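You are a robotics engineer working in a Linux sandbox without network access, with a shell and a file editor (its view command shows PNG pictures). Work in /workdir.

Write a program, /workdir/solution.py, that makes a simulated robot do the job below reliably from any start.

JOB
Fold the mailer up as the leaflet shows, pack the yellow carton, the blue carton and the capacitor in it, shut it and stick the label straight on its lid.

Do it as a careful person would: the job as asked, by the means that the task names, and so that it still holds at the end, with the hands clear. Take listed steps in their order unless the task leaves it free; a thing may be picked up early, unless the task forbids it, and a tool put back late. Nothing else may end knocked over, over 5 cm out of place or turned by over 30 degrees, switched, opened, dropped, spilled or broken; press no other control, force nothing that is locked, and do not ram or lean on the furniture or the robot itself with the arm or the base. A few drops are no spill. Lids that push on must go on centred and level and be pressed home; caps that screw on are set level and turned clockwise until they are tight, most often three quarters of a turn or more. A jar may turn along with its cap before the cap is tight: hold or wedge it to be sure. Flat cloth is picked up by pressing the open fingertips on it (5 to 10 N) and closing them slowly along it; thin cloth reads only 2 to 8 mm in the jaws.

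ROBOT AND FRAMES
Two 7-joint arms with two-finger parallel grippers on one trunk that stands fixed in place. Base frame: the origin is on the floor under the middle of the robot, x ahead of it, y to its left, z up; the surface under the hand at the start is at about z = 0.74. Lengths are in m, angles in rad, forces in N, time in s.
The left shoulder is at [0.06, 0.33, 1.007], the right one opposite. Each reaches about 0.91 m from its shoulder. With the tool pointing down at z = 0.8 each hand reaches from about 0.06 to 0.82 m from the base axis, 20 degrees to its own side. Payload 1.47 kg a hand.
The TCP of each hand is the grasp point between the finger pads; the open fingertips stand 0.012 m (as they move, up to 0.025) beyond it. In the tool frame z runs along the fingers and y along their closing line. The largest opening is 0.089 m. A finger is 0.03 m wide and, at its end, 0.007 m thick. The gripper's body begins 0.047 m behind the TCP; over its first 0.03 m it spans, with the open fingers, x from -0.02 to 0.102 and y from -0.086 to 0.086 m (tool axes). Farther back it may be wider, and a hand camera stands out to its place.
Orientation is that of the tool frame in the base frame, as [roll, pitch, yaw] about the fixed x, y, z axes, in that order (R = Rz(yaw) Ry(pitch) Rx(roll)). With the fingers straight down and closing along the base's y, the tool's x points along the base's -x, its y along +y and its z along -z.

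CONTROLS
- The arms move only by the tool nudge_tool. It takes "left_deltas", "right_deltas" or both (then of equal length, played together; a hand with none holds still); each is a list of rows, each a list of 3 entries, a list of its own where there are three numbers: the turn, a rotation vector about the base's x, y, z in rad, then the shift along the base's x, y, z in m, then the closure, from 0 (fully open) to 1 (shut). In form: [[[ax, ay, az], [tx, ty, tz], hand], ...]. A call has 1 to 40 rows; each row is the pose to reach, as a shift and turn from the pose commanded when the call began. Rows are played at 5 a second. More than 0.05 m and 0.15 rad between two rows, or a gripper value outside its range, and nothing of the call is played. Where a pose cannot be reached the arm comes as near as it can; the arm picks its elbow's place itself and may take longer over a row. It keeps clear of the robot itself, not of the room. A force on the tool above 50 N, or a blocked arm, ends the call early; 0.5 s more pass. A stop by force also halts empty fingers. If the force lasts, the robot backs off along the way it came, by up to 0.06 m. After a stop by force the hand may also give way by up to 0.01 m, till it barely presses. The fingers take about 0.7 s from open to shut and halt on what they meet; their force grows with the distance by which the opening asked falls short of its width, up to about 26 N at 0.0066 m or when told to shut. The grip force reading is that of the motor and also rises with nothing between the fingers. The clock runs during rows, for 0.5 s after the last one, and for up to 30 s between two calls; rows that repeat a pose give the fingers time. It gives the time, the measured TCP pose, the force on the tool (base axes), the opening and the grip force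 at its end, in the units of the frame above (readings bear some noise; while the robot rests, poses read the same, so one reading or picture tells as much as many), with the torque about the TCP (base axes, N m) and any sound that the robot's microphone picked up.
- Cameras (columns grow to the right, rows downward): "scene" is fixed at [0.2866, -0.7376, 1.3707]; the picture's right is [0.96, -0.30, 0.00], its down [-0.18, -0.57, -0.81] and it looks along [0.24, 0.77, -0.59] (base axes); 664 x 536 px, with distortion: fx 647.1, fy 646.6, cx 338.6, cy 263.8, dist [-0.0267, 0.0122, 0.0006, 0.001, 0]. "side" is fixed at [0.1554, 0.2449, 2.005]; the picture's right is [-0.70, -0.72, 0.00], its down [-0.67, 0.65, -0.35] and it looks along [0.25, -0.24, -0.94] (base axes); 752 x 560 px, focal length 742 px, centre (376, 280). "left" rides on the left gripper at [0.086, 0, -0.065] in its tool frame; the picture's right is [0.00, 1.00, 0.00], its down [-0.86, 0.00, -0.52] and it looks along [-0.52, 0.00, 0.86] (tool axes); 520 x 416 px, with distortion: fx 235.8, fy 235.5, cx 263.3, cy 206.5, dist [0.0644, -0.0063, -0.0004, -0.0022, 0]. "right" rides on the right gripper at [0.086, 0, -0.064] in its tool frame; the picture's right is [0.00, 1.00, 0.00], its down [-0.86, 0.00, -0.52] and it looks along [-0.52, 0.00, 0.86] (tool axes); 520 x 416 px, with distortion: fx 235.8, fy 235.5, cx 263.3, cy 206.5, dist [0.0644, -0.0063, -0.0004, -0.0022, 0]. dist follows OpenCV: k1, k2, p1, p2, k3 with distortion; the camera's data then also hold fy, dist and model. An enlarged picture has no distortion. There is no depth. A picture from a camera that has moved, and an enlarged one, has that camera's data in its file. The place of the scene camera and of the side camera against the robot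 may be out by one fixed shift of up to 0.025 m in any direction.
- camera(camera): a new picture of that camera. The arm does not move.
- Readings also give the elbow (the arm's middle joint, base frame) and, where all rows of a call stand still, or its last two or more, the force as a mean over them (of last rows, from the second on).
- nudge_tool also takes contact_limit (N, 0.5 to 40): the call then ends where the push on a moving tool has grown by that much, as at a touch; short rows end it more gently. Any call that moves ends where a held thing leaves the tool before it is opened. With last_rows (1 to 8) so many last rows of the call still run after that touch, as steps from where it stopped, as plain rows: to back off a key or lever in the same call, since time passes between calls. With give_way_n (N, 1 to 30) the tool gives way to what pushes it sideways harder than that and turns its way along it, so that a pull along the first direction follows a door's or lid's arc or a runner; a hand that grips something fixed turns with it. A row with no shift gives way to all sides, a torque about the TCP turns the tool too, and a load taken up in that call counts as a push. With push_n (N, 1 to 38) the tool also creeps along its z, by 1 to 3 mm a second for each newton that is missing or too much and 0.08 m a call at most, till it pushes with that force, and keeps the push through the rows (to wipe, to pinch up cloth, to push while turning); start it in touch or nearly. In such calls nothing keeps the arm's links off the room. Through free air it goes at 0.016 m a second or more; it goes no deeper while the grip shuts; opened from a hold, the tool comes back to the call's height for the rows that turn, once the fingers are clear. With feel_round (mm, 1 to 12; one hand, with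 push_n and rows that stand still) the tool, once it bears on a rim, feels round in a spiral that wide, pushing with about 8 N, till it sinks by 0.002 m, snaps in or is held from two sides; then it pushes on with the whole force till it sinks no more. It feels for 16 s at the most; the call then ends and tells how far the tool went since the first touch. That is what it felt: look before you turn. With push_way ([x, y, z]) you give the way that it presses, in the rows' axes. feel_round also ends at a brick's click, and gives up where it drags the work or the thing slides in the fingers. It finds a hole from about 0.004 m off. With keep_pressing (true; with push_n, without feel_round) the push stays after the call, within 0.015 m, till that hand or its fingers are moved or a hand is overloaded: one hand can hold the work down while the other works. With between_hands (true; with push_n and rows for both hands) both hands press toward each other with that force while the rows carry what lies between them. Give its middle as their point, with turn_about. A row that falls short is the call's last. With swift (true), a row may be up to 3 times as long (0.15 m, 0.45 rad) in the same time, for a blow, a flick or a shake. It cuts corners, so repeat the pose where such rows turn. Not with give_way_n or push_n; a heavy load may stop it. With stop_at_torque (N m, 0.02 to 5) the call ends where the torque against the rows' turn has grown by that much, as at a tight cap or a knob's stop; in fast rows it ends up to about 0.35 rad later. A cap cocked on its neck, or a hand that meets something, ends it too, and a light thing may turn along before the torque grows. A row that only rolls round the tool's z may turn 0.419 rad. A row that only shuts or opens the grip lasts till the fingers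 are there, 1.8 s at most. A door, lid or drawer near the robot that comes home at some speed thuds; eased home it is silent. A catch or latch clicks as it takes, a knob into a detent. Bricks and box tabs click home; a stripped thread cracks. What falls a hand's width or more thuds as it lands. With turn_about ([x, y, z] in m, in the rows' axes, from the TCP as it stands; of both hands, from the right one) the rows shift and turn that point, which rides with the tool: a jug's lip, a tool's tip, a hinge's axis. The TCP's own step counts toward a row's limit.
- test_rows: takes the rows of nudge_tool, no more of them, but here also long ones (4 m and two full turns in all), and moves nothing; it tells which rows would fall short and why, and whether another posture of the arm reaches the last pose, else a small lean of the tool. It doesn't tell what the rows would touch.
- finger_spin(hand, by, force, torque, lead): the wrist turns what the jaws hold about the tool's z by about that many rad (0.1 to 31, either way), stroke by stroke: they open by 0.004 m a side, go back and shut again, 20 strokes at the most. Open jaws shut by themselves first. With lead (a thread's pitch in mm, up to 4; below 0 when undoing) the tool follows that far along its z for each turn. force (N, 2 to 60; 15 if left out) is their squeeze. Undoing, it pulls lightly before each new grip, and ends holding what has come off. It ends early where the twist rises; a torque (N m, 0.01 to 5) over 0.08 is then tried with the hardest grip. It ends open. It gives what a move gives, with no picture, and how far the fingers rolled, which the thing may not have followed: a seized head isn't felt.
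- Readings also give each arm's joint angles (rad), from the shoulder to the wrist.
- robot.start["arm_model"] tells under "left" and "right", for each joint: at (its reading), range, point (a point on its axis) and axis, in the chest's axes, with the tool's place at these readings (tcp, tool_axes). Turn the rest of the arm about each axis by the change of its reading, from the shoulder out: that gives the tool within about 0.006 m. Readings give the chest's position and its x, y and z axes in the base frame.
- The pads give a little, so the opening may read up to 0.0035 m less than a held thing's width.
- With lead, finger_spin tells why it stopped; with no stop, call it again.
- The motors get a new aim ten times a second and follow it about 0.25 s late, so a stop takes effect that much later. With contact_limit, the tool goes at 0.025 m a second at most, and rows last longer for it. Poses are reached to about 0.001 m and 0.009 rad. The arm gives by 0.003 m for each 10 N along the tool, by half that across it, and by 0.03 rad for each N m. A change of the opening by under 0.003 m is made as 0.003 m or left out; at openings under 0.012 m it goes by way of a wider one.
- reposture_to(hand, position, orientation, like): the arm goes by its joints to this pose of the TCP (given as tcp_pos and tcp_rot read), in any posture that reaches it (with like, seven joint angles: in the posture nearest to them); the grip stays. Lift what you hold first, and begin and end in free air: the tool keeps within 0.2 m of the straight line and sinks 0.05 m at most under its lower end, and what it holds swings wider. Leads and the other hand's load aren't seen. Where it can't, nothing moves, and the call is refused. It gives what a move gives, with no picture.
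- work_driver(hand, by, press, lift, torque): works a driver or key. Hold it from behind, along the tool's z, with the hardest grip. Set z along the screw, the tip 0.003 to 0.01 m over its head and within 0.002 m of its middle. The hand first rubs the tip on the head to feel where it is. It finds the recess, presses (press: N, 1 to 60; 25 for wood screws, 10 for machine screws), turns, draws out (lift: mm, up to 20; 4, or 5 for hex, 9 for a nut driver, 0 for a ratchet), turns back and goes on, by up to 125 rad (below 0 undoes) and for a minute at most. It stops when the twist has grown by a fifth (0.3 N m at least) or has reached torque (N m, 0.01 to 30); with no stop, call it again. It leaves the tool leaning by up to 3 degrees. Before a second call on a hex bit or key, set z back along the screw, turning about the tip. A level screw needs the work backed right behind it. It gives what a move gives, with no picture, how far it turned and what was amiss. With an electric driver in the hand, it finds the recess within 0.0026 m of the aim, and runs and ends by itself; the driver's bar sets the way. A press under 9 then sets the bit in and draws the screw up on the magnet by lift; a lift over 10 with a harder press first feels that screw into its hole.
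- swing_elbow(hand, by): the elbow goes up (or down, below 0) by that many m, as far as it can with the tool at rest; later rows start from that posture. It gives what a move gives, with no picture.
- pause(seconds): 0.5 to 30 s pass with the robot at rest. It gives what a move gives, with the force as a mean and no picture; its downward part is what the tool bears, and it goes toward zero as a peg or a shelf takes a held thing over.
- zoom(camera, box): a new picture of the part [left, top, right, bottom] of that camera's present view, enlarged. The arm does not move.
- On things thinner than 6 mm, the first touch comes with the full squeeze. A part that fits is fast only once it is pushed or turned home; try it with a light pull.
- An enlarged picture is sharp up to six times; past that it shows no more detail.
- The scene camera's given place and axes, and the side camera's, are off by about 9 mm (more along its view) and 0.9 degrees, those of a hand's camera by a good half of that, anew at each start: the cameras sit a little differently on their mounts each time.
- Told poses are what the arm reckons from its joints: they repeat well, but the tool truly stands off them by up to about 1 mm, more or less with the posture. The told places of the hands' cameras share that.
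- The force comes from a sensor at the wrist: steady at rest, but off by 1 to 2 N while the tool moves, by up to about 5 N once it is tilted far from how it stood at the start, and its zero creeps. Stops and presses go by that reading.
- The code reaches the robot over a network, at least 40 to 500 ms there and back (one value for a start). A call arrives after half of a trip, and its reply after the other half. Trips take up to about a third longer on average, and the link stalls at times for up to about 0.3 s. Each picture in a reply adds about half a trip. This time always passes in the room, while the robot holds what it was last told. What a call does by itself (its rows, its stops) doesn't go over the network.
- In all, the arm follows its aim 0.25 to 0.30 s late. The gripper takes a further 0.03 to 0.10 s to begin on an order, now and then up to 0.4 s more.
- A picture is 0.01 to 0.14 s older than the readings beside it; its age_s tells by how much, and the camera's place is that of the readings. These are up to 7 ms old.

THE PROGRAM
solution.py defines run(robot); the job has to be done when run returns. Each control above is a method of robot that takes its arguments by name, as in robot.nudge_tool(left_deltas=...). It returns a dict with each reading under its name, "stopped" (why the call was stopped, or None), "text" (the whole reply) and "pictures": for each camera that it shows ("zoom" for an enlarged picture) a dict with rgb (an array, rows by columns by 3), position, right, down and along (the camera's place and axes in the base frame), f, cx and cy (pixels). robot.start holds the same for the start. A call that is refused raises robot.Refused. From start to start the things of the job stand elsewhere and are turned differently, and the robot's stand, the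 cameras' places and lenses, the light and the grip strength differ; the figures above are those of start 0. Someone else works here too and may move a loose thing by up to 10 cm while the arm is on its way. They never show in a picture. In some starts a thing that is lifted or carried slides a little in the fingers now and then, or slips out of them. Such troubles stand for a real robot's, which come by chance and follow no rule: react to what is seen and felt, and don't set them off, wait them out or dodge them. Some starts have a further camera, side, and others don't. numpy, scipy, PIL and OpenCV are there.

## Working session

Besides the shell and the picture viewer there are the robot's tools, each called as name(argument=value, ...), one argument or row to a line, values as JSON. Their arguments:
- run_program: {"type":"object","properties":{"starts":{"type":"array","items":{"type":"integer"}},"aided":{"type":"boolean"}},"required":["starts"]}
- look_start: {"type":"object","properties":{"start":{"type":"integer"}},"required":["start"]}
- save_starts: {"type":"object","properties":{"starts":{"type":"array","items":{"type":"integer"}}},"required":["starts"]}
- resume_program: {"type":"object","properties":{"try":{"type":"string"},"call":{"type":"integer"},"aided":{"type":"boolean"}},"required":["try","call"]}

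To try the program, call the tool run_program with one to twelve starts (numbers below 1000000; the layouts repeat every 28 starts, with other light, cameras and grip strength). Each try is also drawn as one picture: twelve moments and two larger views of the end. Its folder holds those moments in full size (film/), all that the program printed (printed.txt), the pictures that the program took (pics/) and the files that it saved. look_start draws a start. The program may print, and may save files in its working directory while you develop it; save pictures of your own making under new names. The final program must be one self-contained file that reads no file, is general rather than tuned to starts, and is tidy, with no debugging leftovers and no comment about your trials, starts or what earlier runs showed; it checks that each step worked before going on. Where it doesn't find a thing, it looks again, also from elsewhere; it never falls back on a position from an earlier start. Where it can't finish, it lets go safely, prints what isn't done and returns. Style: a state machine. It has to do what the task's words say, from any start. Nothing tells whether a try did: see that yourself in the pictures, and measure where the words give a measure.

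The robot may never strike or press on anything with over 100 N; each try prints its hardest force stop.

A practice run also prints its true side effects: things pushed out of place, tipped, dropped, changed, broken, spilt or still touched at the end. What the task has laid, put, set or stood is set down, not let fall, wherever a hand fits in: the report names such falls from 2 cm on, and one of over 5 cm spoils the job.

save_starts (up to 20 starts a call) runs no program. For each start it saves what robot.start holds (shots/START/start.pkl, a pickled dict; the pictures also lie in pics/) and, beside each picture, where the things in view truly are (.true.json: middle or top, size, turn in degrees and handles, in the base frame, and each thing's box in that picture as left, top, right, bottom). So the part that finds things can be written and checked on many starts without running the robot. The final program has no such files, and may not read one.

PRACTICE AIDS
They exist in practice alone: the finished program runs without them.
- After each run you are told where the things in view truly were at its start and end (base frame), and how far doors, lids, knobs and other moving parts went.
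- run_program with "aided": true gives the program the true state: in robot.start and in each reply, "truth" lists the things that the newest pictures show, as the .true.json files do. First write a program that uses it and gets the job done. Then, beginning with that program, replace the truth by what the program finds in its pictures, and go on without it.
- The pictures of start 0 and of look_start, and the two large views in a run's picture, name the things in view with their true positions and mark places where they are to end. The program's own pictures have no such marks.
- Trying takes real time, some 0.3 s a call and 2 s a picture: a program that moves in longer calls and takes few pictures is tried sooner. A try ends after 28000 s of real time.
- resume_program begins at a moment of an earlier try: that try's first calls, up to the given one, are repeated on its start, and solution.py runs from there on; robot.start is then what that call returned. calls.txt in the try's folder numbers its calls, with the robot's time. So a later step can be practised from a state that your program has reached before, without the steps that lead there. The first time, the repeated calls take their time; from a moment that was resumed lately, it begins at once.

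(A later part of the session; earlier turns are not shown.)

```bash
cd /workdir; cat dev/vision.py
```

```text
# ---------------------------------------------------------------- pictures
CAMERA_SLACK = np.array([5.0, 5.0, 8.0, 0.8, 0.8, 0.8])
CELL = 4.0
GRID = np.stack(np.meshgrid(np.arange(100, 1000, CELL), np.arange(-700, 800, CELL), indexing='ij'), axis=-1)


def hand_solids(pose, own):
    """Boxes round a hand, a little too large; `own` leaves out what lies behind the hand's own camera."""
    half = pose.gap / 2
    boxes = [(-22, 22, half + 18, -25, tip_reach(pose.gap) + 5), (-25, 25, half + 56, -70, -22)]
    if not own:
        boxes += [(-58, 42, half + 56, -160, -50), (30, 106, 22, -100, -52), (-60, 60, 60, -330, -150)]
    return [pose.tcp + np.array([(x, y, z) for x in (x0, x1) for y in (-w, w) for z in (z0, z1)]) @ pose.axes.T
            for x0, x1, w, z0, z1 in boxes]


def paint(polygons, shape):
    """A mask of the convex hulls of these point sets, given as (column, row)."""
    mask = np.zeros(shape, np.uint8)
    for points in polygons:
        cv2.fillConvexPoly(mask, cv2.convexHull(np.round(np.clip(points, -9e3, 9e3) * 16).astype(np.int32)), 1, shift=4)
    return mask


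def sample(image, points, outside=0.0):
    points = np.asarray(points, np.float32)
    return cv2.remap(image, points[..., 0], points[..., 1], cv2.INTER_LINEAR, borderValue=outside)


def disc(radius):
    return cv2.getStructuringElement(cv2.MORPH_ELLIPSE, (2 * int(radius) + 1,) * 2)


def ramp(value, low, high):
    return np.clip((value - low) / (high - low), 0, 1).astype(np.float32)


class View:
    """A picture from a hand's camera, balanced so that the table is grey and of brightness 1."""

    def __init__(self, shot, hand, poses, error):
        self.hand, self.poses = hand, poses
        self.told = 1000 * np.array(shot['position']), np.array([shot[k] for k in ('right', 'down', 'along')]).T
        self.f, self.centre = shot['f'], np.array([shot['cx'], shot['cy']])
        rgb = cv2.GaussianBlur(shot['rgb'].astype(np.float32), (0, 0), 0.7) + 6
        self.shape = rgb.shape[:2]
        pixels = rgb[::5, ::5].reshape(-1, 3)
        pixels = pixels[pixels[:, 1] > np.median(pixels[:, 1]) / 2]
        hues, grey = np.log(pixels[:, [0, 2]] / pixels[:, 1:2]), np.zeros(2)
        for width in (0.12, 0.09, 0.07, 0.05, 0.04, 0.04):
            weight = np.exp(-np.minimum(((hues - grey) ** 2).sum(1) / width ** 2, 50))
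            grey = weight @ hues / weight.sum()
        rgb /= np.exp([grey[0], 0, grey[1]]) * np.median(pixels[weight >= 0.3 * weight.max(), 1])
        self.bright, self.warm = rgb.mean(2), np.log(rgb[..., 0] / rgb[..., 2])
        self.green = np.log(rgb[..., 1] ** 2 / (rgb[..., 0] * rgb[..., 2]))
        self.correct(error)

    def correct(self, error):
        """Take in how the camera sits off its told place, and mask the hands."""
        self.error = error
        hands = [self.project(s) for hand, pose in self.poses.items() for s in hand_solids(pose, hand == self.hand)
                 if self.to_camera(s)[:, 2].max() > 20]
        self.seen = 1 - paint(hands, self.shape).astype(np.float32)

    def to_camera(self, points, error=None):
        error = self.error if error is None else error
        return ((points - self.told[0]) @ self.told[1] - error[:3]) @ turn(error[3:])

    def project(self, points, error=None):
        p = self.to_camera(points, error)
        return self.centre + self.f * p[..., :2] / np.maximum(p[..., 2:], 10)

    def tint(self, thing):
        """How much each pixel looks like that thing, from 0 to 1."""
        if thing == 'mailer':
            return ramp(self.warm, 0.02, 0.23) * ramp(self.warm, 0.52, 0.42)
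        if thing == 'label':
            white = cv2.morphologyEx(self.bright, cv2.MORPH_CLOSE, disc(3))
            return ramp(white, 1.0, 1.45) * ramp(self.warm, 0.25, 0.1)
        if thing == 'capacitor':
            dark = cv2.morphologyEx(self.bright, cv2.MORPH_OPEN, disc(3))
            return ramp(dark, 0.9, 0.5) * ramp(self.warm, -0.35, -0.2) * ramp(self.warm, 0.22, 0.1)
        mask = ramp(self.warm, 0.28, 0.55) if thing == 'yellow carton' else ramp(self.warm, -0.1, -0.5)
        return cv2.morphologyEx(mask, cv2.MORPH_CLOSE, disc(2))

    def ground(self, image, height):
        """An image laid on the table's grid at this height, and how well the view sees each cell."""
        points = np.dstack([GRID, np.full(GRID.shape[:2], TABLE_Z + height)])
        rays, pixels = points - self.told[0], self.project(points)
        steep = (rays[..., 2] ** 2 / (rays ** 2).sum(2)) ** 2
        return sample(image, pixels), (sample(self.seen, pixels) > 0.99) * steep


def mosaic(views, images, height):
    layers = [view.ground(image, height) for view, image in zip(views, images)]
    weight = sum(w for _, w in layers)
    return (sum(image * w for image, w in layers) / np.maximum(weight, 1e-6)).astype(np.float32), weight > 0


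def best_match(score, kernel_at, yaws, allowed=True):
    """The place and turn at which a kernel, given for each turn, fits a map of the table best."""
    best = -np.inf, None
    for yaw in yaws:
        match = cv2.filter2D(score, -1, kernel_at(yaw).astype(np.float32), borderType=cv2.BORDER_CONSTANT)
        match = np.where(allowed, match, -9)
        cell = np.unravel_index(match.argmax(), match.shape)
        if match[cell] > best[0]:
            best = match[cell], Frame(*GRID[cell], yaw)
    return best


def stamp(outlines, yaw, radius):
    """A square mask of outlines, turned round its middle, in the cells of the table's grid."""
    middle = int(radius / CELL)
    return paint([(np.array(o) @ yaw_matrix(yaw)[:2, :2].T)[:, ::-1] / CELL + middle for o in outlines],
                 (2 * middle + 1,) * 2)


def contrast_kernel(outlines, yaw, radius, ring_weight):
    inside = stamp(outlines, yaw, radius)
    ring = cv2.dilate(inside, disc(6)) - cv2.dilate(inside, disc(3))
    return inside / inside.sum() - ring_weight * ring / ring.sum()


class Fit:
    """Fits convex solids to the silhouette that a thing has in some views.

    image_of(values) gives, for each view, the solids' corners in the picture. The values start at
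    `start` and are believed to lie within about `slack` of it.
    """

    def __init__(self, thing, views, image_of, start, slack):
        self.views, self.image_of = views, image_of
        self.tints = [view.tint(thing) for view in views]
        self.start, self.slack = np.array(start, float), np.array(slack, float)
        self.values, self.doubt, self.support = self.start.copy(), self.slack.copy(), 0.0

    def scan(self, rounds=2):
        """Search along one value after the other for the best overlap of areas."""
        gains = [cv2.resize((2 * tint - 1) * view.seen, None, fx=0.5, fy=0.5, interpolation=cv2.INTER_AREA)
                 for view, tint in zip(self.views, self.tints)]

        def overlap(values):
            area = sum(cv2.mean(gain, mask)[0] * cv2.countNonZero(mask)
                       for gain, solids in zip(gains, self.image_of(values))
                       for mask in [paint([s / 2 - 0.25 for s in solids], gain.shape)])
            return area - 12 * (((values - self.start) / self.slack) ** 2).sum()

        for step in 0.5 ** np.arange(rounds):
            for k in np.argsort(-self.slack):
                trials = np.tile(self.values, (13, 1))
                trials[:, k] += np.linspace(-3, 3, 13) * step * self.slack[k]
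                self.values = max(trials, key=overlap)
        return self

    @staticmethod
    def rim(view, tint, solids, search):
        """Points on the model's silhouette, and how far outside each the picture's own edge lies."""
        corners, mask = np.vstack(solids), paint(solids, view.shape).astype(np.float32)
        offsets = np.cumsum([0] + [len(s) for s in solids])
        hulls = [cv2.convexHull(s.astype(np.float32), returnPoints=False)[:, 0] + k for s, k in zip(solids, offsets)]
        i, j = np.concatenate(hulls), np.concatenate([np.roll(hull, -1) for hull in hulls])
        along = corners[j] - corners[i]
        length = np.linalg.norm(along, axis=1)
        count = np.minimum(length // 4, 200).astype(int)
        edge = np.repeat(np.arange(len(i)), count)
        share = (np.arange(len(edge)) - np.repeat(np.cumsum(count) - count, count) + 0.5) / count[edge]
        normal = along[edge, ::-1] * [1, -1] / length[edge, None]
        point = corners[i[edge]] + along[edge] * share[:, None]
        if not len(edge):
            return i[edge], j[edge], share, normal, point, share, share > 0
        steps = np.arange(-search - 4, search + 4.1, 0.5)
        line = point[:, None] + normal[:, None] * steps[:, None]
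        free = sample(mask, point[:, None] + normal[:, None] * np.array([[2.0], [4.0], [7.0]])).max(1) < 0.3
        free &= sample(view.seen, line[:, np.abs(steps) <= 5]).min(1) > 0.99
        profile = cv2.GaussianBlur(sample(tint, line), (11, 1), 1.6)
        drop = (profile[:, :-6] - profile[:, 6:])[:, 4:-4]
        peak = np.argmax((drop * (1 - 0.3 * (steps[7:-7] / search) ** 2))[:, 1:-1], axis=1) + 1
        a, b, c = (drop[np.arange(len(peak)), peak + k] for k in (-1, 0, 1))
        offset = steps[7:-7][peak] + np.clip(0.25 * (a - c) / np.minimum(a - 2 * b + c, -1e-6), -0.5, 0.5)
        return tuple(x[free] for x in (i[edge], j[edge], share, normal, point, offset, b > 0.25))

    def refine(self, searches=(12, 8, 5, 3, 3)):
        """Gauss-Newton steps on the distances between the model's edges and the picture's."""
        for search in searches:
            now = self.image_of(self.values)
            nudged = [self.image_of(self.values + 0.05 * step) for step in np.eye(len(self.values))]
            rows, offsets, totals = [], [], []
            for k, (view, tint) in enumerate(zip(self.views, self.tints)):
                i, j, share, normal, _, offset, found = self.rim(view, tint, now[k], search)
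                rate = (np.array([np.vstack(n[k]) for n in nudged]) - np.vstack(now[k])) / 0.05
                rate = rate[:, i] * (1 - share[:, None]) + rate[:, j] * share[:, None]
                rows.append((rate * normal).sum(2).T[found])
                offsets.append(offset[found])
                totals.append(max(len(found), 30))
            cuts = np.cumsum([len(o) for o in offsets[:-1]], dtype=int)
            rows, offsets = np.vstack(rows), np.concatenate(offsets)
            step, prior = np.zeros(len(self.values)), np.diag(self.slack ** -2)
            for width in search * np.array([1.0, 0.5, 0.3, 0.3]):
                weight = 0.5 / (1 + ((offsets - rows @ step) / width) ** 2) ** 2
                spread = np.linalg.inv((rows.T * weight) @ rows + prior)
                step = spread @ (rows.T @ (weight * offsets) + prior @ (self.start - self.values))
            self.values, self.doubt = self.values + step, np.sqrt(np.diag(spread))
        close = np.split(np.abs(offsets - rows @ step) < 2, cuts)
        self.support = min(part.sum() / total for part, total in zip(close, totals))
        return self


def frame_values(frame):
    return [frame.origin[0], frame.origin[1], frame.yaw]


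def fit_mailer(views, mailer, slack, creases=()):
    """The mailer as the views show it. `slack` is for its place and turn; `creases` gives one for each fold."""
    creases = dict(creases)

    def shape(values):
        return Mailer(Frame(*values[:3]), {**mailer.angles, **dict(zip(creases, values[3:]))})

    def image_of(values):
        solids = shape(values).solids()
        cuts = np.cumsum([len(s) for s in solids[:-1]])
        return [np.split(view.project(np.vstack(solids)), cuts) for view in views]

    fit = Fit('mailer', views, image_of, frame_values(mailer.frame) + [mailer.angles[name] for name in creases],
              [slack, slack, slack / 2, *creases.values()]).scan().refine()
    return shape(fit.values), fit


def fit_item(views, name, item, slack):
    def shape(values):
        return Item(Frame(*values, item.frame.origin[2]), item.size)

    fit = Fit(name, views, lambda values: [[view.project(shape(values).solids()[0])] for view in views],
              frame_values(item.frame), [slack, slack, 2 * slack]).scan(3).refine()
    return shape(fit.values), fit


def calibrate(views, mailer):
    """How the hands' cameras sit off their told places, found from views of the flat blank."""
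    def image_of(values):
        solids = Mailer(Frame(*values[:3])).solids()
        cuts = np.cumsum([len(s) for s in solids[:-1]])
        errors = dict(zip(HANDS, values[3:].reshape(2, 6)))
        return [np.split(view.project(np.vstack(solids), errors[view.hand]), cuts) for view in views]

    fit = Fit('mailer', views, image_of, frame_values(mailer.frame) + [0] * 12, [10, 10, 5, *CAMERA_SLACK, *CAMERA_SLACK])
    fit.refine((16, 12, 8, 5, 3, 3))
    return Mailer(Frame(*fit.values[:3])), dict(zip(HANDS, fit.values[3:].reshape(2, 6))), fit


def find_blank(views):
    card, _ = mosaic(views, [view.tint('mailer') for view in views], CARD)
    outlines = [panel[3] for panel in PANELS.values()]
    score, frame = best_match(card, lambda yaw: contrast_kernel(outlines, yaw, 300, 1.0), range(-180, 180, 6))
    return score, Mailer(frame)


def find_item(views, name, allowed):
    size = ITEMS[name]
    tint, _ = mosaic(views, [view.tint(name) for view in views], 0.6 * size[2])
    score, frame = best_match(tint, lambda yaw: contrast_kernel([rectangle(*size[:2])], yaw, 64, 2.0),
                              range(0, 180, 15), allowed)
    return score, Item(frame, size)


def find_label(views):
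    """The label is a white patch that sticks out over the front of the dark feeder."""
    bright, known = mosaic(views, [view.bright for view in views], LABEL_HEIGHT)

    def kernel(yaw):
        label = stamp([LABEL], yaw, 140)
        feeder = stamp([FEEDER], yaw, 140) * (1 - cv2.dilate(label, disc(2)))
        return label / label.sum() - feeder / feeder.sum()

    score, frame = best_match(np.where(known, np.clip(bright, 0.6, 1.5) - 1, 0).astype(np.float32), kernel, range(-180, 180, 8))
    return score, Item(Frame(*frame_values(frame), TABLE_Z + LABEL_HEIGHT), (50.0, 68.0, 0.0))


def find_table_edge(views, nearest_thing):
    """The table's near edge: the long straight step in brightness or colour across the robot's front."""
    steps = []
    for view in views:
        layers = [view.ground(image, 0.0) for image in (np.log(view.bright), 2 * view.warm)]
        seen = cv2.erode((layers[0][1] > 0).astype(np.uint8), disc(2)) > 0
        seen &= np.abs(GRID[..., 1]) < 450
        step = sum(np.abs(np.gradient(cv2.blur(image, (5, 1)), axis=0)) for image, _ in layers)
        steps.append([np.percentile(row[ok], 35) if ok.sum() > 100 else 0.0 for row, ok in zip(step, seen)])
    strength = np.max(steps, axis=0) * (GRID[:, 0, 0] < nearest_thing)
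    if strength.max() < 0.03:
        return GRID[np.nonzero(strength)[0].min(), 0, 0]
    return GRID[np.nonzero(strength > 0.3 * strength.max())[0].max(), 0, 0] - CELL


def find_clutter(views, things):
    """Cells of the table that no view shows to be bare, or to be covered by one of these solids only."""
    bare = np.zeros(GRID.shape[:2], bool)
    for view in views:
        level = cv2.GaussianBlur(np.log(view.bright), (0, 0), 0.8)
        slope = np.hypot(*np.gradient(level))
        hue = cv2.GaussianBlur(np.dstack([view.warm, view.green]), (0, 0), 1.5)
        odd = (slope > 0.03) | (np.linalg.norm(hue, axis=2) > 0.12) | (view.bright < 0.5)
        known = cv2.dilate(paint([view.project(solid) for solid in things], view.shape), disc(5))
        odd, weight = view.ground((odd & (known == 0) & (view.seen > 0)).astype(np.float32), 0.0)
        odd = cv2.morphologyEx((odd > 0.5).astype(np.uint8), cv2.MORPH_CLOSE, disc(7))
        bare |= (odd == 0) & (weight > 0.08)
    return ~bare


class Eyes:
    """Takes pictures with the hands' cameras."""

    def __init__(self, robot, arms):
        self.robot, self.arms = robot, arms
        self.errors = {hand: np.zeros(6) for hand in HANDS}
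        self.mounts = {}
        for hand in HANDS:
            shot, pose = robot.camera(camera=hand)['pictures'][hand], arms.measured(hand)
            self.mounts[hand] = ((1000 * np.array(shot['position']) - pose.tcp) @ pose.axes,
                                 pose.axes.T @ np.array([shot[k] for k in ('right', 'down', 'along')]).T,
                                 shot['f'], np.array([shot['cx'], shot['cy']]), np.array(shot['rgb'].shape[1::-1]))

    def aimed(self, hand, target, tilt, distance, spin, gap=0.0):
        """The pose in which the camera looks at a target, past the fingers, from `tilt` off the vertical."""
        place, axes = self.mounts[hand][:2]
        ray = unit(axes[:, 2] - 0.2 * axes[:, 1])
        lean = np.asarray(tilt) + np.degrees(np.arcsin(ray[0])) * np.array([cos(spin), sin(spin)])
        return Pose(target, spin, lean, gap, place + distance * ray - UP * tip_reach(gap)).about((0, 0, 0))

    def shoot(self, hand, solids=None, margin=30.0):
        """A picture, enlarged to show these solids with a margin round them."""
        place, axes, f, centre, size = self.mounts[hand]
        poses = {h: self.arms.measured(h) for h in HANDS}
        low, high = np.zeros(2), size
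        if solids is not None:
            points = ((np.vstack(solids) - poses[hand].tcp) @ poses[hand].axes - place) @ axes
            depth = np.maximum(points[:, 2:], 50)
            pixels, border = centre + f * points[:, :2] / depth, f * margin / depth
            low = np.clip((pixels - border).min(0), 0, size - 90)
            high = np.clip((pixels + border).max(0), low + 90, size)
        shot = self.robot.zoom(camera=hand, box=[int(x) for x in (*low, *high)])['pictures']['zoom']
        return View(shot, hand, poses, self.errors[hand])
```

```bash
cd /workdir; cat dev/steps.py; cat dev/dbg.py
```

```text
SPIN={'left':-90,'right':270}
TIP=[(x,y,0) for x in (-15,15) for y in (-6.5,6.5)]
def touching(box,panel,flat,spin,lean,points=TIP,centre=(0,0,0)):
    """Pose with the foremost of these points of the shut fingers on the panel's outer face."""
    n=box.inward(panel); at=box.place(panel,[*flat,0.0])
    p=box.frame.pose(at,spin,lean,0,centre)
    ahead=((np.array(points)-centre)@p.axes.T@box.frame.axes@n).max()
    return p.moved(-ahead*box.frame.axes@n)
def pin(a,d,box,hand,u,v,lean,n=26,z=3):
    s=SIDES[hand]
    hold(a,d,hand,box.frame.pose((u,v,z),SPIN[hand],lean,0,(0,-s*6.5,0)),n)
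def edge_lift(a,go,box,hand,u,hinge_v,length,top,lean,overlap=6.0):
    P=box.frame.pose; s=SIDES[hand]
    def E(al,ov,dz=0): return P((u,hinge_v-(length-ov)*cos(al),(length-ov)*sin(al)+dz+.3),SPIN[hand],lean,0,(-15,-s*6.5,0))
    ov=lambda p:overlap*(1-.6*sin(p)**2)
    go('free',**{hand:[E(0,-6,90),E(0,-6,6),E(0,-6)]},dwell=1)
    go('edge',**{hand:E(0,overlap)},step=4,dwell=1)
    go('lift',**{hand:[E(p,ov(p)) for p in [2]+list(range(5,top+1,5))]},dwell=1)
    return E,ov
def lid_push(box,back,lid=10,r=175,u=70):
    b=box.folded({'back':back,'lid':lid,'tuck':2})
    return touching(b,'tuck',(u,51.6+r),270,(45,-5),[(15,6.5,0),(15,-6.5,0),(15,9,-22)],(15,9,-22))
def ear_push(box,side,end,angle):
    s=SIDES[side]; e=-1 if end=='front' else 1; name=f'{side} {end} ear'
    if end=='back': lean=(s*np.interp(angle,[45,100,150],[50,30,15]),np.interp(angle,[20,100,150],[0,-12,-15]))
    else: lean=(s*np.interp(angle,[0,100,150],[20,22,15]),0)
    return touching(box.folded({name:angle}),name,(s*(EAR_U+34),e*(HALF_V+10)),SPIN[side],lean)
def pad_lift(a,go,box,hand,hinge,way,length,spin,top,push=8.0,tilt=4.0,tag=''):
    P=box.frame.pose; way=np.array([*way,0.0]); hinge=np.array([*hinge,0.0])
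    near=np.sign(P((0,0,0),spin).axes[:,1]@box.frame.axes@way)
    def E(al,ov,dz=0): return P(hinge+way*(length-ov)*cos(al)+UP*((length-ov)*sin(al)+dz),spin,way[:2]*tilt,FULL_GAP,(0,near*44.4,0))
    go(None,**{hand:[E(0,-8,100),E(0,-8,8)]},dwell=1)
    f0=a.force(hand)
    ov=push/1.3
    go(tag+'edge',**{hand:[E(0,-6,-.3),E(0,ov,-.3)]},step=4,dwell=2)
    log('  df',(a.force(hand)-f0)@box.frame.axes)
    O=lambda p:ov*(1-.6*sin(p)**2)
    go(tag+'lift1',**{hand:[E(0,ov,1.5),E(0,ov,3),E(0,ov,5),E(np.degrees(8/length),ov)]},dwell=2)
    log('  df',(a.force(hand)-f0)@box.frame.axes)
    go(tag+'lift',**{hand:[E(p,O(p)) for p in range(10,top+1,5)]},dwell=2)
    log('  df',(a.force(hand)-f0)@box.frame.axes)
    return E,O
def lid_push(box,hand,back,lid=10,r=175,u=70):
    s=SIDES[hand]; b=box.folded({'back':back,'lid':lid,'tuck':2})
    return touching(b,'tuck',(s*u,51.6+r),SPIN[hand],(s*45,-5),[(15,6.5,0),(15,-6.5,0),(15,s*9,-22)],(15,s*9,-22))
HELD={}
def bear(a,d,h,n):
    sh=unit(np.array([60,330 if h=='left' else -330,0])-a.aim[h].at*[1,1,0])*0.3*n
    a.move({h:a.aim[h].moved(sh)},step=1.2,dwell=6,push_n=n,push_way=[0,0,-1],keep_pressing=True); d.st('hold'); HELD[h]=(sh,n)
def ease(a,h):
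    sh,n=HELD.pop(h)
    a.move({h:a.aim[h].moved(-sh+UP*n*.65)},step=6,dwell=1); a.resync(h)
def wall_grip(box,hand,gap,dz=0,u=45):
    s=SIDES[hand]; b=box.folded({'front':87})
    return box.frame.pose(b.place('front',(s*u,-51.6-34,1.5))+UP*dz,180 if s<0 else 0,(s*20,-3),gap)
def grip_hold(a,d,go,box,hand,n=12):
    go(None,**{hand:[wall_grip(box,hand,40,130),wall_grip(box,hand,40,40),wall_grip(box,hand,40)]})
    go('grip',**{hand:wall_grip(box,hand,0)},dwell=1); log('gap',a.gap(hand))
    bear(a,d,hand,n)
def grip_release(a,d,go,hand):
    ease(a,hand); d.st('eased')
    go(None,**{hand:a.aim[hand].but(gap=40)},dwell=1)
    go('released',**{hand:[a.aim[hand].moved(UP*40),a.aim[hand].moved(UP*130)]})
def fold_ear(a,d,go,box,side,end,top=145,wait=5):
    s=SIDES[side]; e=-1 if end=='front' else 1; X=box.frame.axes
    Q=lambda t: ear_push(box,side,end,t)
    st=Q(-12)
    go(end+' in',**{side:[st.moved(X@[s*50,0,110]),st.moved(X@[s*50,0,30]),st]})
    go(end+' over',**{side:[Q(t) for t in list(range(0,top,15))+[top]]},dwell=1)
    true_box(d,box,at=(s*80,0,40),r=130); d.F=box.frame
    a.wait(wait)
    go(end+' back',**{side:[Q(t) for t in list(range(top-15,55,-15))]+[Q(60).moved(X@[s*35,0,20]),Q(60).moved(X@[s*50,0,110])]})
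def roll_side(a,d,go,box,side,nudge=True,look=True):
    s=SIDES[side]; P=box.frame.pose; X=box.frame.axes
    def see(tag):
        if look: true_box(d,box,at=(s*80,0,50),r=140,tag=tag,cam='side'); d.F=box.frame
    other='left' if s>0 else 'right'
    S=lambda b,**k: lid_push(box,side,b,0,**k)
    if nudge: go('nudge',**{side:[S(68,u=160),S(68),S(80),S(90),S(99),S(90),S(75),S(70,u=160)]},dwell=1)
    ease(a,other); level=a.aim[other]
    axis=X@[0,-s*8.0,0]; pivot=box.frame.world((-s*HALF_U,0,0))
    tilted=level.but(at=pivot+turn(axis)@(level.at-pivot),lean=level.lean+(X@[-s*8.0,0,0])[:2])
    out=P((s*240,0,10),SPIN[side],(s*30,-6))
    go('tilt',**{other:[level,tilted],side:[out.moved(UP*100),out]},dwell=1)
    pass
    def C(th,psi,lam,r=44):
        b=box.folded({side+' outer':th,side+' top':psi/2,side+' inner':psi/2})
        return touching(b,side+' inner',(s*(151.4+r),0),SPIN[side],(s*lam,-6))
    go('under',**{side:out.moved(X@[-s*38,0,0])},dwell=1)
    go('level',**{other:level},step=5)
    bear(a,d,other,12)
    see('under')
    go('up',**{side:[C(t,10,30,r) for t,r in ((12,52),(22,52),(35,52),(45,49),(55,46),(65,44),(75,44),(85,44))]},dwell=1)
    pass
    go('over',**{side:[C(90,p,np.interp(p,[20,75],[30,0])) for p in (20,35,50,65,75)]},dwell=1)
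    see('over')
    def J(phi,outer,r=44):
        u=79.3-r*cos(phi)-1.5*sin(phi); z=60.6-r*sin(phi)+1.5*cos(phi)+1.5
        return P((s*(u+outer)/2,0,z),SPIN[side],(0,-6),outer-u)
    go('open',**{side:J(-15,102)},dwell=2)
    go('down',**{side:[J(0,102),J(12,100),J(22,92),J(35,89),J(50,88.5)]},dwell=1,step=10)
    K=lambda u,z,g: P((s*(u+g/2),0,z),SPIN[side],(0,-6),g)
    go('low',**{side:[K(58,22,31),K(60,11,29)]},dwell=1,step=5)
    go('pinch',**{side:K(77.8,11,9.6)},dwell=4,step=3); log('gap',a.gap(side))
    go('seat',**{side:K(77.8,6,9.6)},dwell=2,step=3)
    go('let',**{side:K(70,8,25)},dwell=2)
    go('away',**{side:[a.aim[side].moved(UP*60),a.aim[side].moved(X@[s*60,-30,150])]})
    see('done')
def back_push(box,back,r,u=55):
    """left hand on the outside of the back wall / lid, r from the back crease"""
    w=np.clip((r-50)/125,0,1); lid=10*w
    b=box.folded({'back':back,'lid':lid,'tuck':2*w}); panel='back' if r<59 else 'lid' if r<159 else 'tuck'
    return touching(b,panel,(-(u+(70-u)*w),51.6+r),-90,(-15-30*w,10-15*w),[(15,6.5,0),(15,-6.5,0),(15,-9,-22)],(15,-9*w,-22*w))
def ear_push(box,side,end,angle):
    s=SIDES[side]; e=-1 if end=='front' else 1; name=f'{side} {end} ear'
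    if end=='back': lean=(s*np.interp(angle,[45,100,150],[35,25,15]),np.interp(angle,[20,100,150],[0,-12,-15])); r=np.interp(angle,[45,90],[40,34])
    else: lean=(s*np.interp(angle,[0,100,150],[20,22,15]),0); r=34
    return touching(box.folded({name:angle}),name,(s*(EAR_U+r),e*(HALF_V+11)),SPIN[side],lean)
def fold_ear(a,d,go,box,side,end,top=148,wait=5):
    s=SIDES[side]; e=-1 if end=='front' else 1; X=box.frame.axes
    Q=lambda t: ear_push(box,side,end,t)
    st=Q(-25)
    go(None,**{side:[st.moved(X@[s*35,0,110]),st.moved(X@[s*35,0,30]),st]})
    go(end+' over',**{side:[Q(t) for t in list(range(0,top,15))+[top]]},dwell=1)
    a.wait(wait)
    go(end+' back',**{side:[Q(t) for t in list(range(top-15,55,-15))]+[Q(60).moved(X@[s*35,0,20]),Q(60).moved(X@[s*50,0,110])]})

def wing_push(box,side,angle):
    s=SIDES[side]; name=side+' wing'
    lean=(s*np.interp(angle,[45,100,160],[35,28,20]),np.interp(angle,[20,100,160],[0,-15,-28]))
    return touching(box.folded({name:angle,'back':89,'lid':np.interp(angle,[0,90,160],[6,0,-8])}),name,(s*(WING_U+33),110.4+35),SPIN[side],lean)
def fold_wing(a,d,go,box,side,top=165,wait=6):
    s=SIDES[side]; X=box.frame.axes
    Q=lambda t: wing_push(box,side,t)
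    st=Q(-30)
    go(None,**{side:[st.moved(X@[s*50,0,70]),st.moved(X@[s*50,0,0]),st]})
    go('wing over',**{side:[Q(t) for t in list(range(0,top,15))+[top]]},dwell=1)
    true_box(d,box,at=(s*60,30,100),r=140,cam='side'); d.F=box.frame
    a.wait(wait); d.st('waited')
    go('wing back',**{side:[Q(t) for t in list(range(top-15,55,-15))]+[Q(60).moved(X@[s*45,0,10]),Q(60).moved(X@[s*70,-50,80])]})
def wall_grip(box,hand,gap,dz=0,u=45,lean=20):
    s=SIDES[hand]; b=box.folded({'front':88})
    p=box.frame.pose(b.place('front',(s*u,-51.6-34,1.5)),180 if s<0 else 0,(s*lean,-2),gap)
    return p.moved(-p.axes[:,2]*min(dz,40)+UP*max(dz-40,0))
def grip_hold(a,d,go,box,hand,n=12,**k):
    W=lambda g,dz=0: wall_grip(box,hand,g,dz,**k)
    go(None,**{hand:[W(40,130),W(40,40),W(40)]})
    go('grip',**{hand:W(0)},dwell=1); log('gap',a.gap(hand))
    bear(a,d,hand,n)
def tuck_grip(box,hand,lid,tuck,gap,u=30):
    s=SIDES[hand]; b=box.folded({'back':89,'lid':lid,'tuck':tuck})
    return box.frame.pose(b.place('tuck',(s*u,210.2+25,1.5)),180 if s<0 else 0,(0,-(lid+tuck-1)),gap)
def vee(box,hand,lid,tuck,d,gap=None,u=30):
    """front fingertip on the tuck, d from its crease; rear fingertip on the lid"""
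    s=SIDES[hand]; b=box.folded({'back':89,'lid':lid,'tuck':tuck})
    c=b.place('tuck',(s*u,210.2+d,0))
    if lid+tuck<91: c=c+[0,7,0]
    if gap is None:
        p0,p1=b.place('lid',(s*u,110.4,0)),b.place('lid',(s*u,210.2,0))
        gap=min(FULL_GAP,np.interp(c[2],[p0[2],p1[2]],[p0[1],p1[1]])-c[1])
    return box.frame.pose(c+[0,gap/2,0],180 if s<0 else 0,(0,0),gap)
def lid_down(box,hand,lid,r,u=30):
    s=SIDES[hand]; b=box.folded({'back':89,'lid':lid})
    return box.frame.pose(b.place('lid',(s*u,110.4+r,0))-[0,44.4,0],180 if s<0 else 0,(0,0),FULL_GAP)
def rim_pin(box,hand):
    s=SIDES[hand]
    return box.frame.pose((s*62,-53.5,61),SPIN[hand],(s*10,-18),0,(-8,-s*6.5,0))
def firm(a,d,go,tag,hand,poses,holder,**k):
    """go through the poses, resuming after a false 'left the tool' stop"""
    for i in range(4):
        r=go(tag,**{hand:poses},**k)
        if not r or 'left the tool' not in r: return r
        if holder:
            a.resync(holder); bear(a,d,holder,12)
        here=a.aim[hand].tcp; j=int(np.argmin([np.linalg.norm(p.tcp-here) for p in poses])); poses=poses[j:]
def vee(box,hand,lid,tuck,d,gap=None,u=38):
    """front fingertip on the tuck, d from its crease; rear fingertip on the lid"""
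    s=SIDES[hand]; b=box.folded({'back':89,'lid':lid,'tuck':tuck})
    c=b.place('tuck',(s*u,210.2+d,0)); lean=max(0,lid+tuck/2-90); across=np.array([0,cos(lean),sin(lean)])
    if lid+tuck<91: c=c+[0,7,0]
    if gap is None:
        n=b.inward('lid'); gap=min(FULL_GAP,(b.place('lid',(s*u,110.4,0))-c)@n/(across@n))
    return box.frame.pose(c+across*gap/2-UP*2,180 if s<0 else 0,(0,-lean),gap)
def lid_down(box,hand,lid,r,gap=FULL_GAP,u=38):
    s=SIDES[hand]; b=box.folded({'back':89,'lid':lid})
    return box.frame.pose(b.place('lid',(s*u,110.4+r,0))-[0,gap/2,2],180 if s<0 else 0,(0,0),gap)

# ---------------- debugging aids
from PIL import Image
import pickle
LOG=open('log.txt','w')
def log(*a):
    print(*[np.round(x,1).tolist() if isinstance(x,np.ndarray) else (round(float(x),2) if isinstance(x,(float,np.floating)) else x) for x in a],file=LOG,flush=True)
SHORT={'front wall':'F','back wall':'B','lid':'lid','tuck flap':'tuck','front ear':'fe','back ear':'be','outer wall':'out','wall top':'top','inner wall':'in','lid wing':'wing'}
class Dbg:
    def __init__(s,arms,F=None): s.a=arms; s.F=F; s.n=0; s.cams={}; s.T={}; s.take(arms.reply)
    def take(s,z):
        for t in z.get('truth',[]): s.T[t['name']]=t
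    def true_frame(s):
        s.take(s.a.reply); m=s.T['mailer']; return Frame(1000*m['centre'][0],1000*m['centre'][1],m['yaw'])
    def truth(s,z=None):
        z=z or s.a.reply; s.take(z); o=[]
        for t in z.get('truth',[]):
            if 'now' in t:
                n=t['name'][7:]; p=''
                if n.startswith('left '): p,n='L',n[5:]
                if n.startswith('right '): p,n='R',n[6:]
                if abs(t['now'])>0.5: o.append('%s%s=%.0f'%(p,SHORT.get(n,n),t['now']))
            elif t['name']=='mailer': o.append('M%s y%.0f t%.0f'%(s.F.local(1000*np.array(t['centre'])).round(0).astype(int).tolist(),wrap(t['yaw']-s.F.yaw),t['tilt']))
        return ' '.join(o)
    def st(s,tag=''):
        a=s.a; r=a.reply
        o=[x for h in HANDS for x in (h[0],s.F.local(a.measured(h).about(a.aim[h].point).at),a.force(h)@s.F.axes)]
        log(tag,'t',r['time'],*o,'|',s.truth(),(r.get("stopped") or "")[:200],*[l[:160] for l in r['text'].split('\n') if 'sound' in l or 'click' in l or 'short' in l])
    def snap(s,tag='',cam='scene',at=(0,0,40),r=200):
        R=s.a.robot
        if cam in HANDS: z=R.camera(camera=cam)
        else:
            if cam not in s.cams: s.cams[cam]=R.camera(camera=cam)['pictures'][cam]
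            c=s.cams[cam]
            d=s.F.world(at)/1000-c['position']; zz=d@c['along']
            u,v=c['cx']+c['f']*(d@c['right'])/zz, c['cy']+c['f']*(d@c['down'])/zz; w=c['f']*r/1000/zz; H,W=c['rgb'].shape[:2]
            z=R.zoom(camera=cam,box=[max(0,u-w),max(0,v-w*H/W),min(W,u+w),min(H,v+w*H/W)])
        s.n+=1
        Image.fromarray(list(z['pictures'].values())[0]['rgb']).save('s%02d_%s.png'%(s.n,tag))
        if 'truth' in z: log('   snap',tag,s.truth(z))
        return z
def begin(robot,F=None):
    a=Arms(robot); d=Dbg(a,F)
    if F is None:
        if 'mailer' not in d.T: d.take(robot.camera(camera='scene'))
        d.F=d.true_frame()
    def go(tag=None,left=None,right=None,**kw):
        r=a.move({h:p for h,p in (('left',left),('right',right)) if p is not None},**kw)
        if tag is not None or r: d.st(tag or '')
        return r
    return a,d,go
def hold(a,d,h,pose,n=30):
    a.move({h:[pose.moved(UP*40),pose.moved(UP*1.5)]})
    sh=np.array([60,330 if h=='left' else -330,0])-pose.at*[1,1,0]
    a.move({h:a.aim[h].moved(unit(sh)*0.3*n)},step=1.2,dwell=6,push_n=n,push_way=[0,0,-1],keep_pressing=True); d.st('hold')
def let_go(a,h,z=40):
    a.resync(h); a.lift_off(h,z)
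NAMES={'front wall':'front','back wall':'back','tuck flap':'tuck','outer wall':'outer','wall top':'top','inner wall':'inner','lid wing':'wing'}
def true_name(n):
    n=n[7:]
    for k,v in NAMES.items(): n=n.replace(k,v)
    return n
def true_box(d,box=None,cam='scene',tag='look',**kw):
    z=d.snap(tag,cam=cam,**kw)
    ang=dict(box.angles) if box else {}
    T={t['name']:t for t in z['truth']}
    if 'mailer' not in T:
        z2=d.a.robot.camera(camera='scene'); T.update({t['name']:t for t in z2['truth']})
    for n,t in T.items():
        if 'now' in t: ang[true_name(n)]=t['now']
    m=T['mailer']; c=1000*np.array(m['centre']); yaw=m['yaw']
    P=[];Q=[]
    b=Mailer(Frame(c[0],c[1],yaw),ang)
    for n,t in T.items():
        if 'pivot' in t and true_name(n) in ('left outer','right outer','front','back','left top','right top','left inner','right inner') and m['tilt']<1:
            n=true_name(n); P.append(b.place(n,[*PANELS[n][1],1.5])[:2]); Q.append(1000*np.array(t['pivot'][:2]))
    if len(P)>=3:
        P=np.array(P+[[0,0]]);Q=np.array(Q+[c[:2]]); p=P-P.mean(0); q=Q-Q.mean(0)
        y=np.degrees(np.arctan2((p[:,0]*q[:,1]-p[:,1]*q[:,0]).sum(),(p*q).sum())); o=Q.mean(0)-yaw_matrix(y)[:2,:2]@P.mean(0)
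        if abs(wrap(y-yaw))<0.8 and np.linalg.norm(o-c[:2])<1.2: b.frame=Frame(*o,y)
    d.F=b.frame
    return b
def label_tools(d,B):
    def lab(z):
        for t in z.get('truth',[]):
            if t['name']=='label': log('   label',B.local(1000*np.array(t['centre'])),wrap(t['yaw']-B.yaw),t['tilt'],np.array(t['foot_top_z'])*1000-740)
    def look(at,cam='scene',r=70):
        d.F=Frame(at[0],at[1],0,at[2]); z=d.snap(at=(0,0,0),r=r,cam=cam); d.F=B; lab(z)
    return lab,look
```

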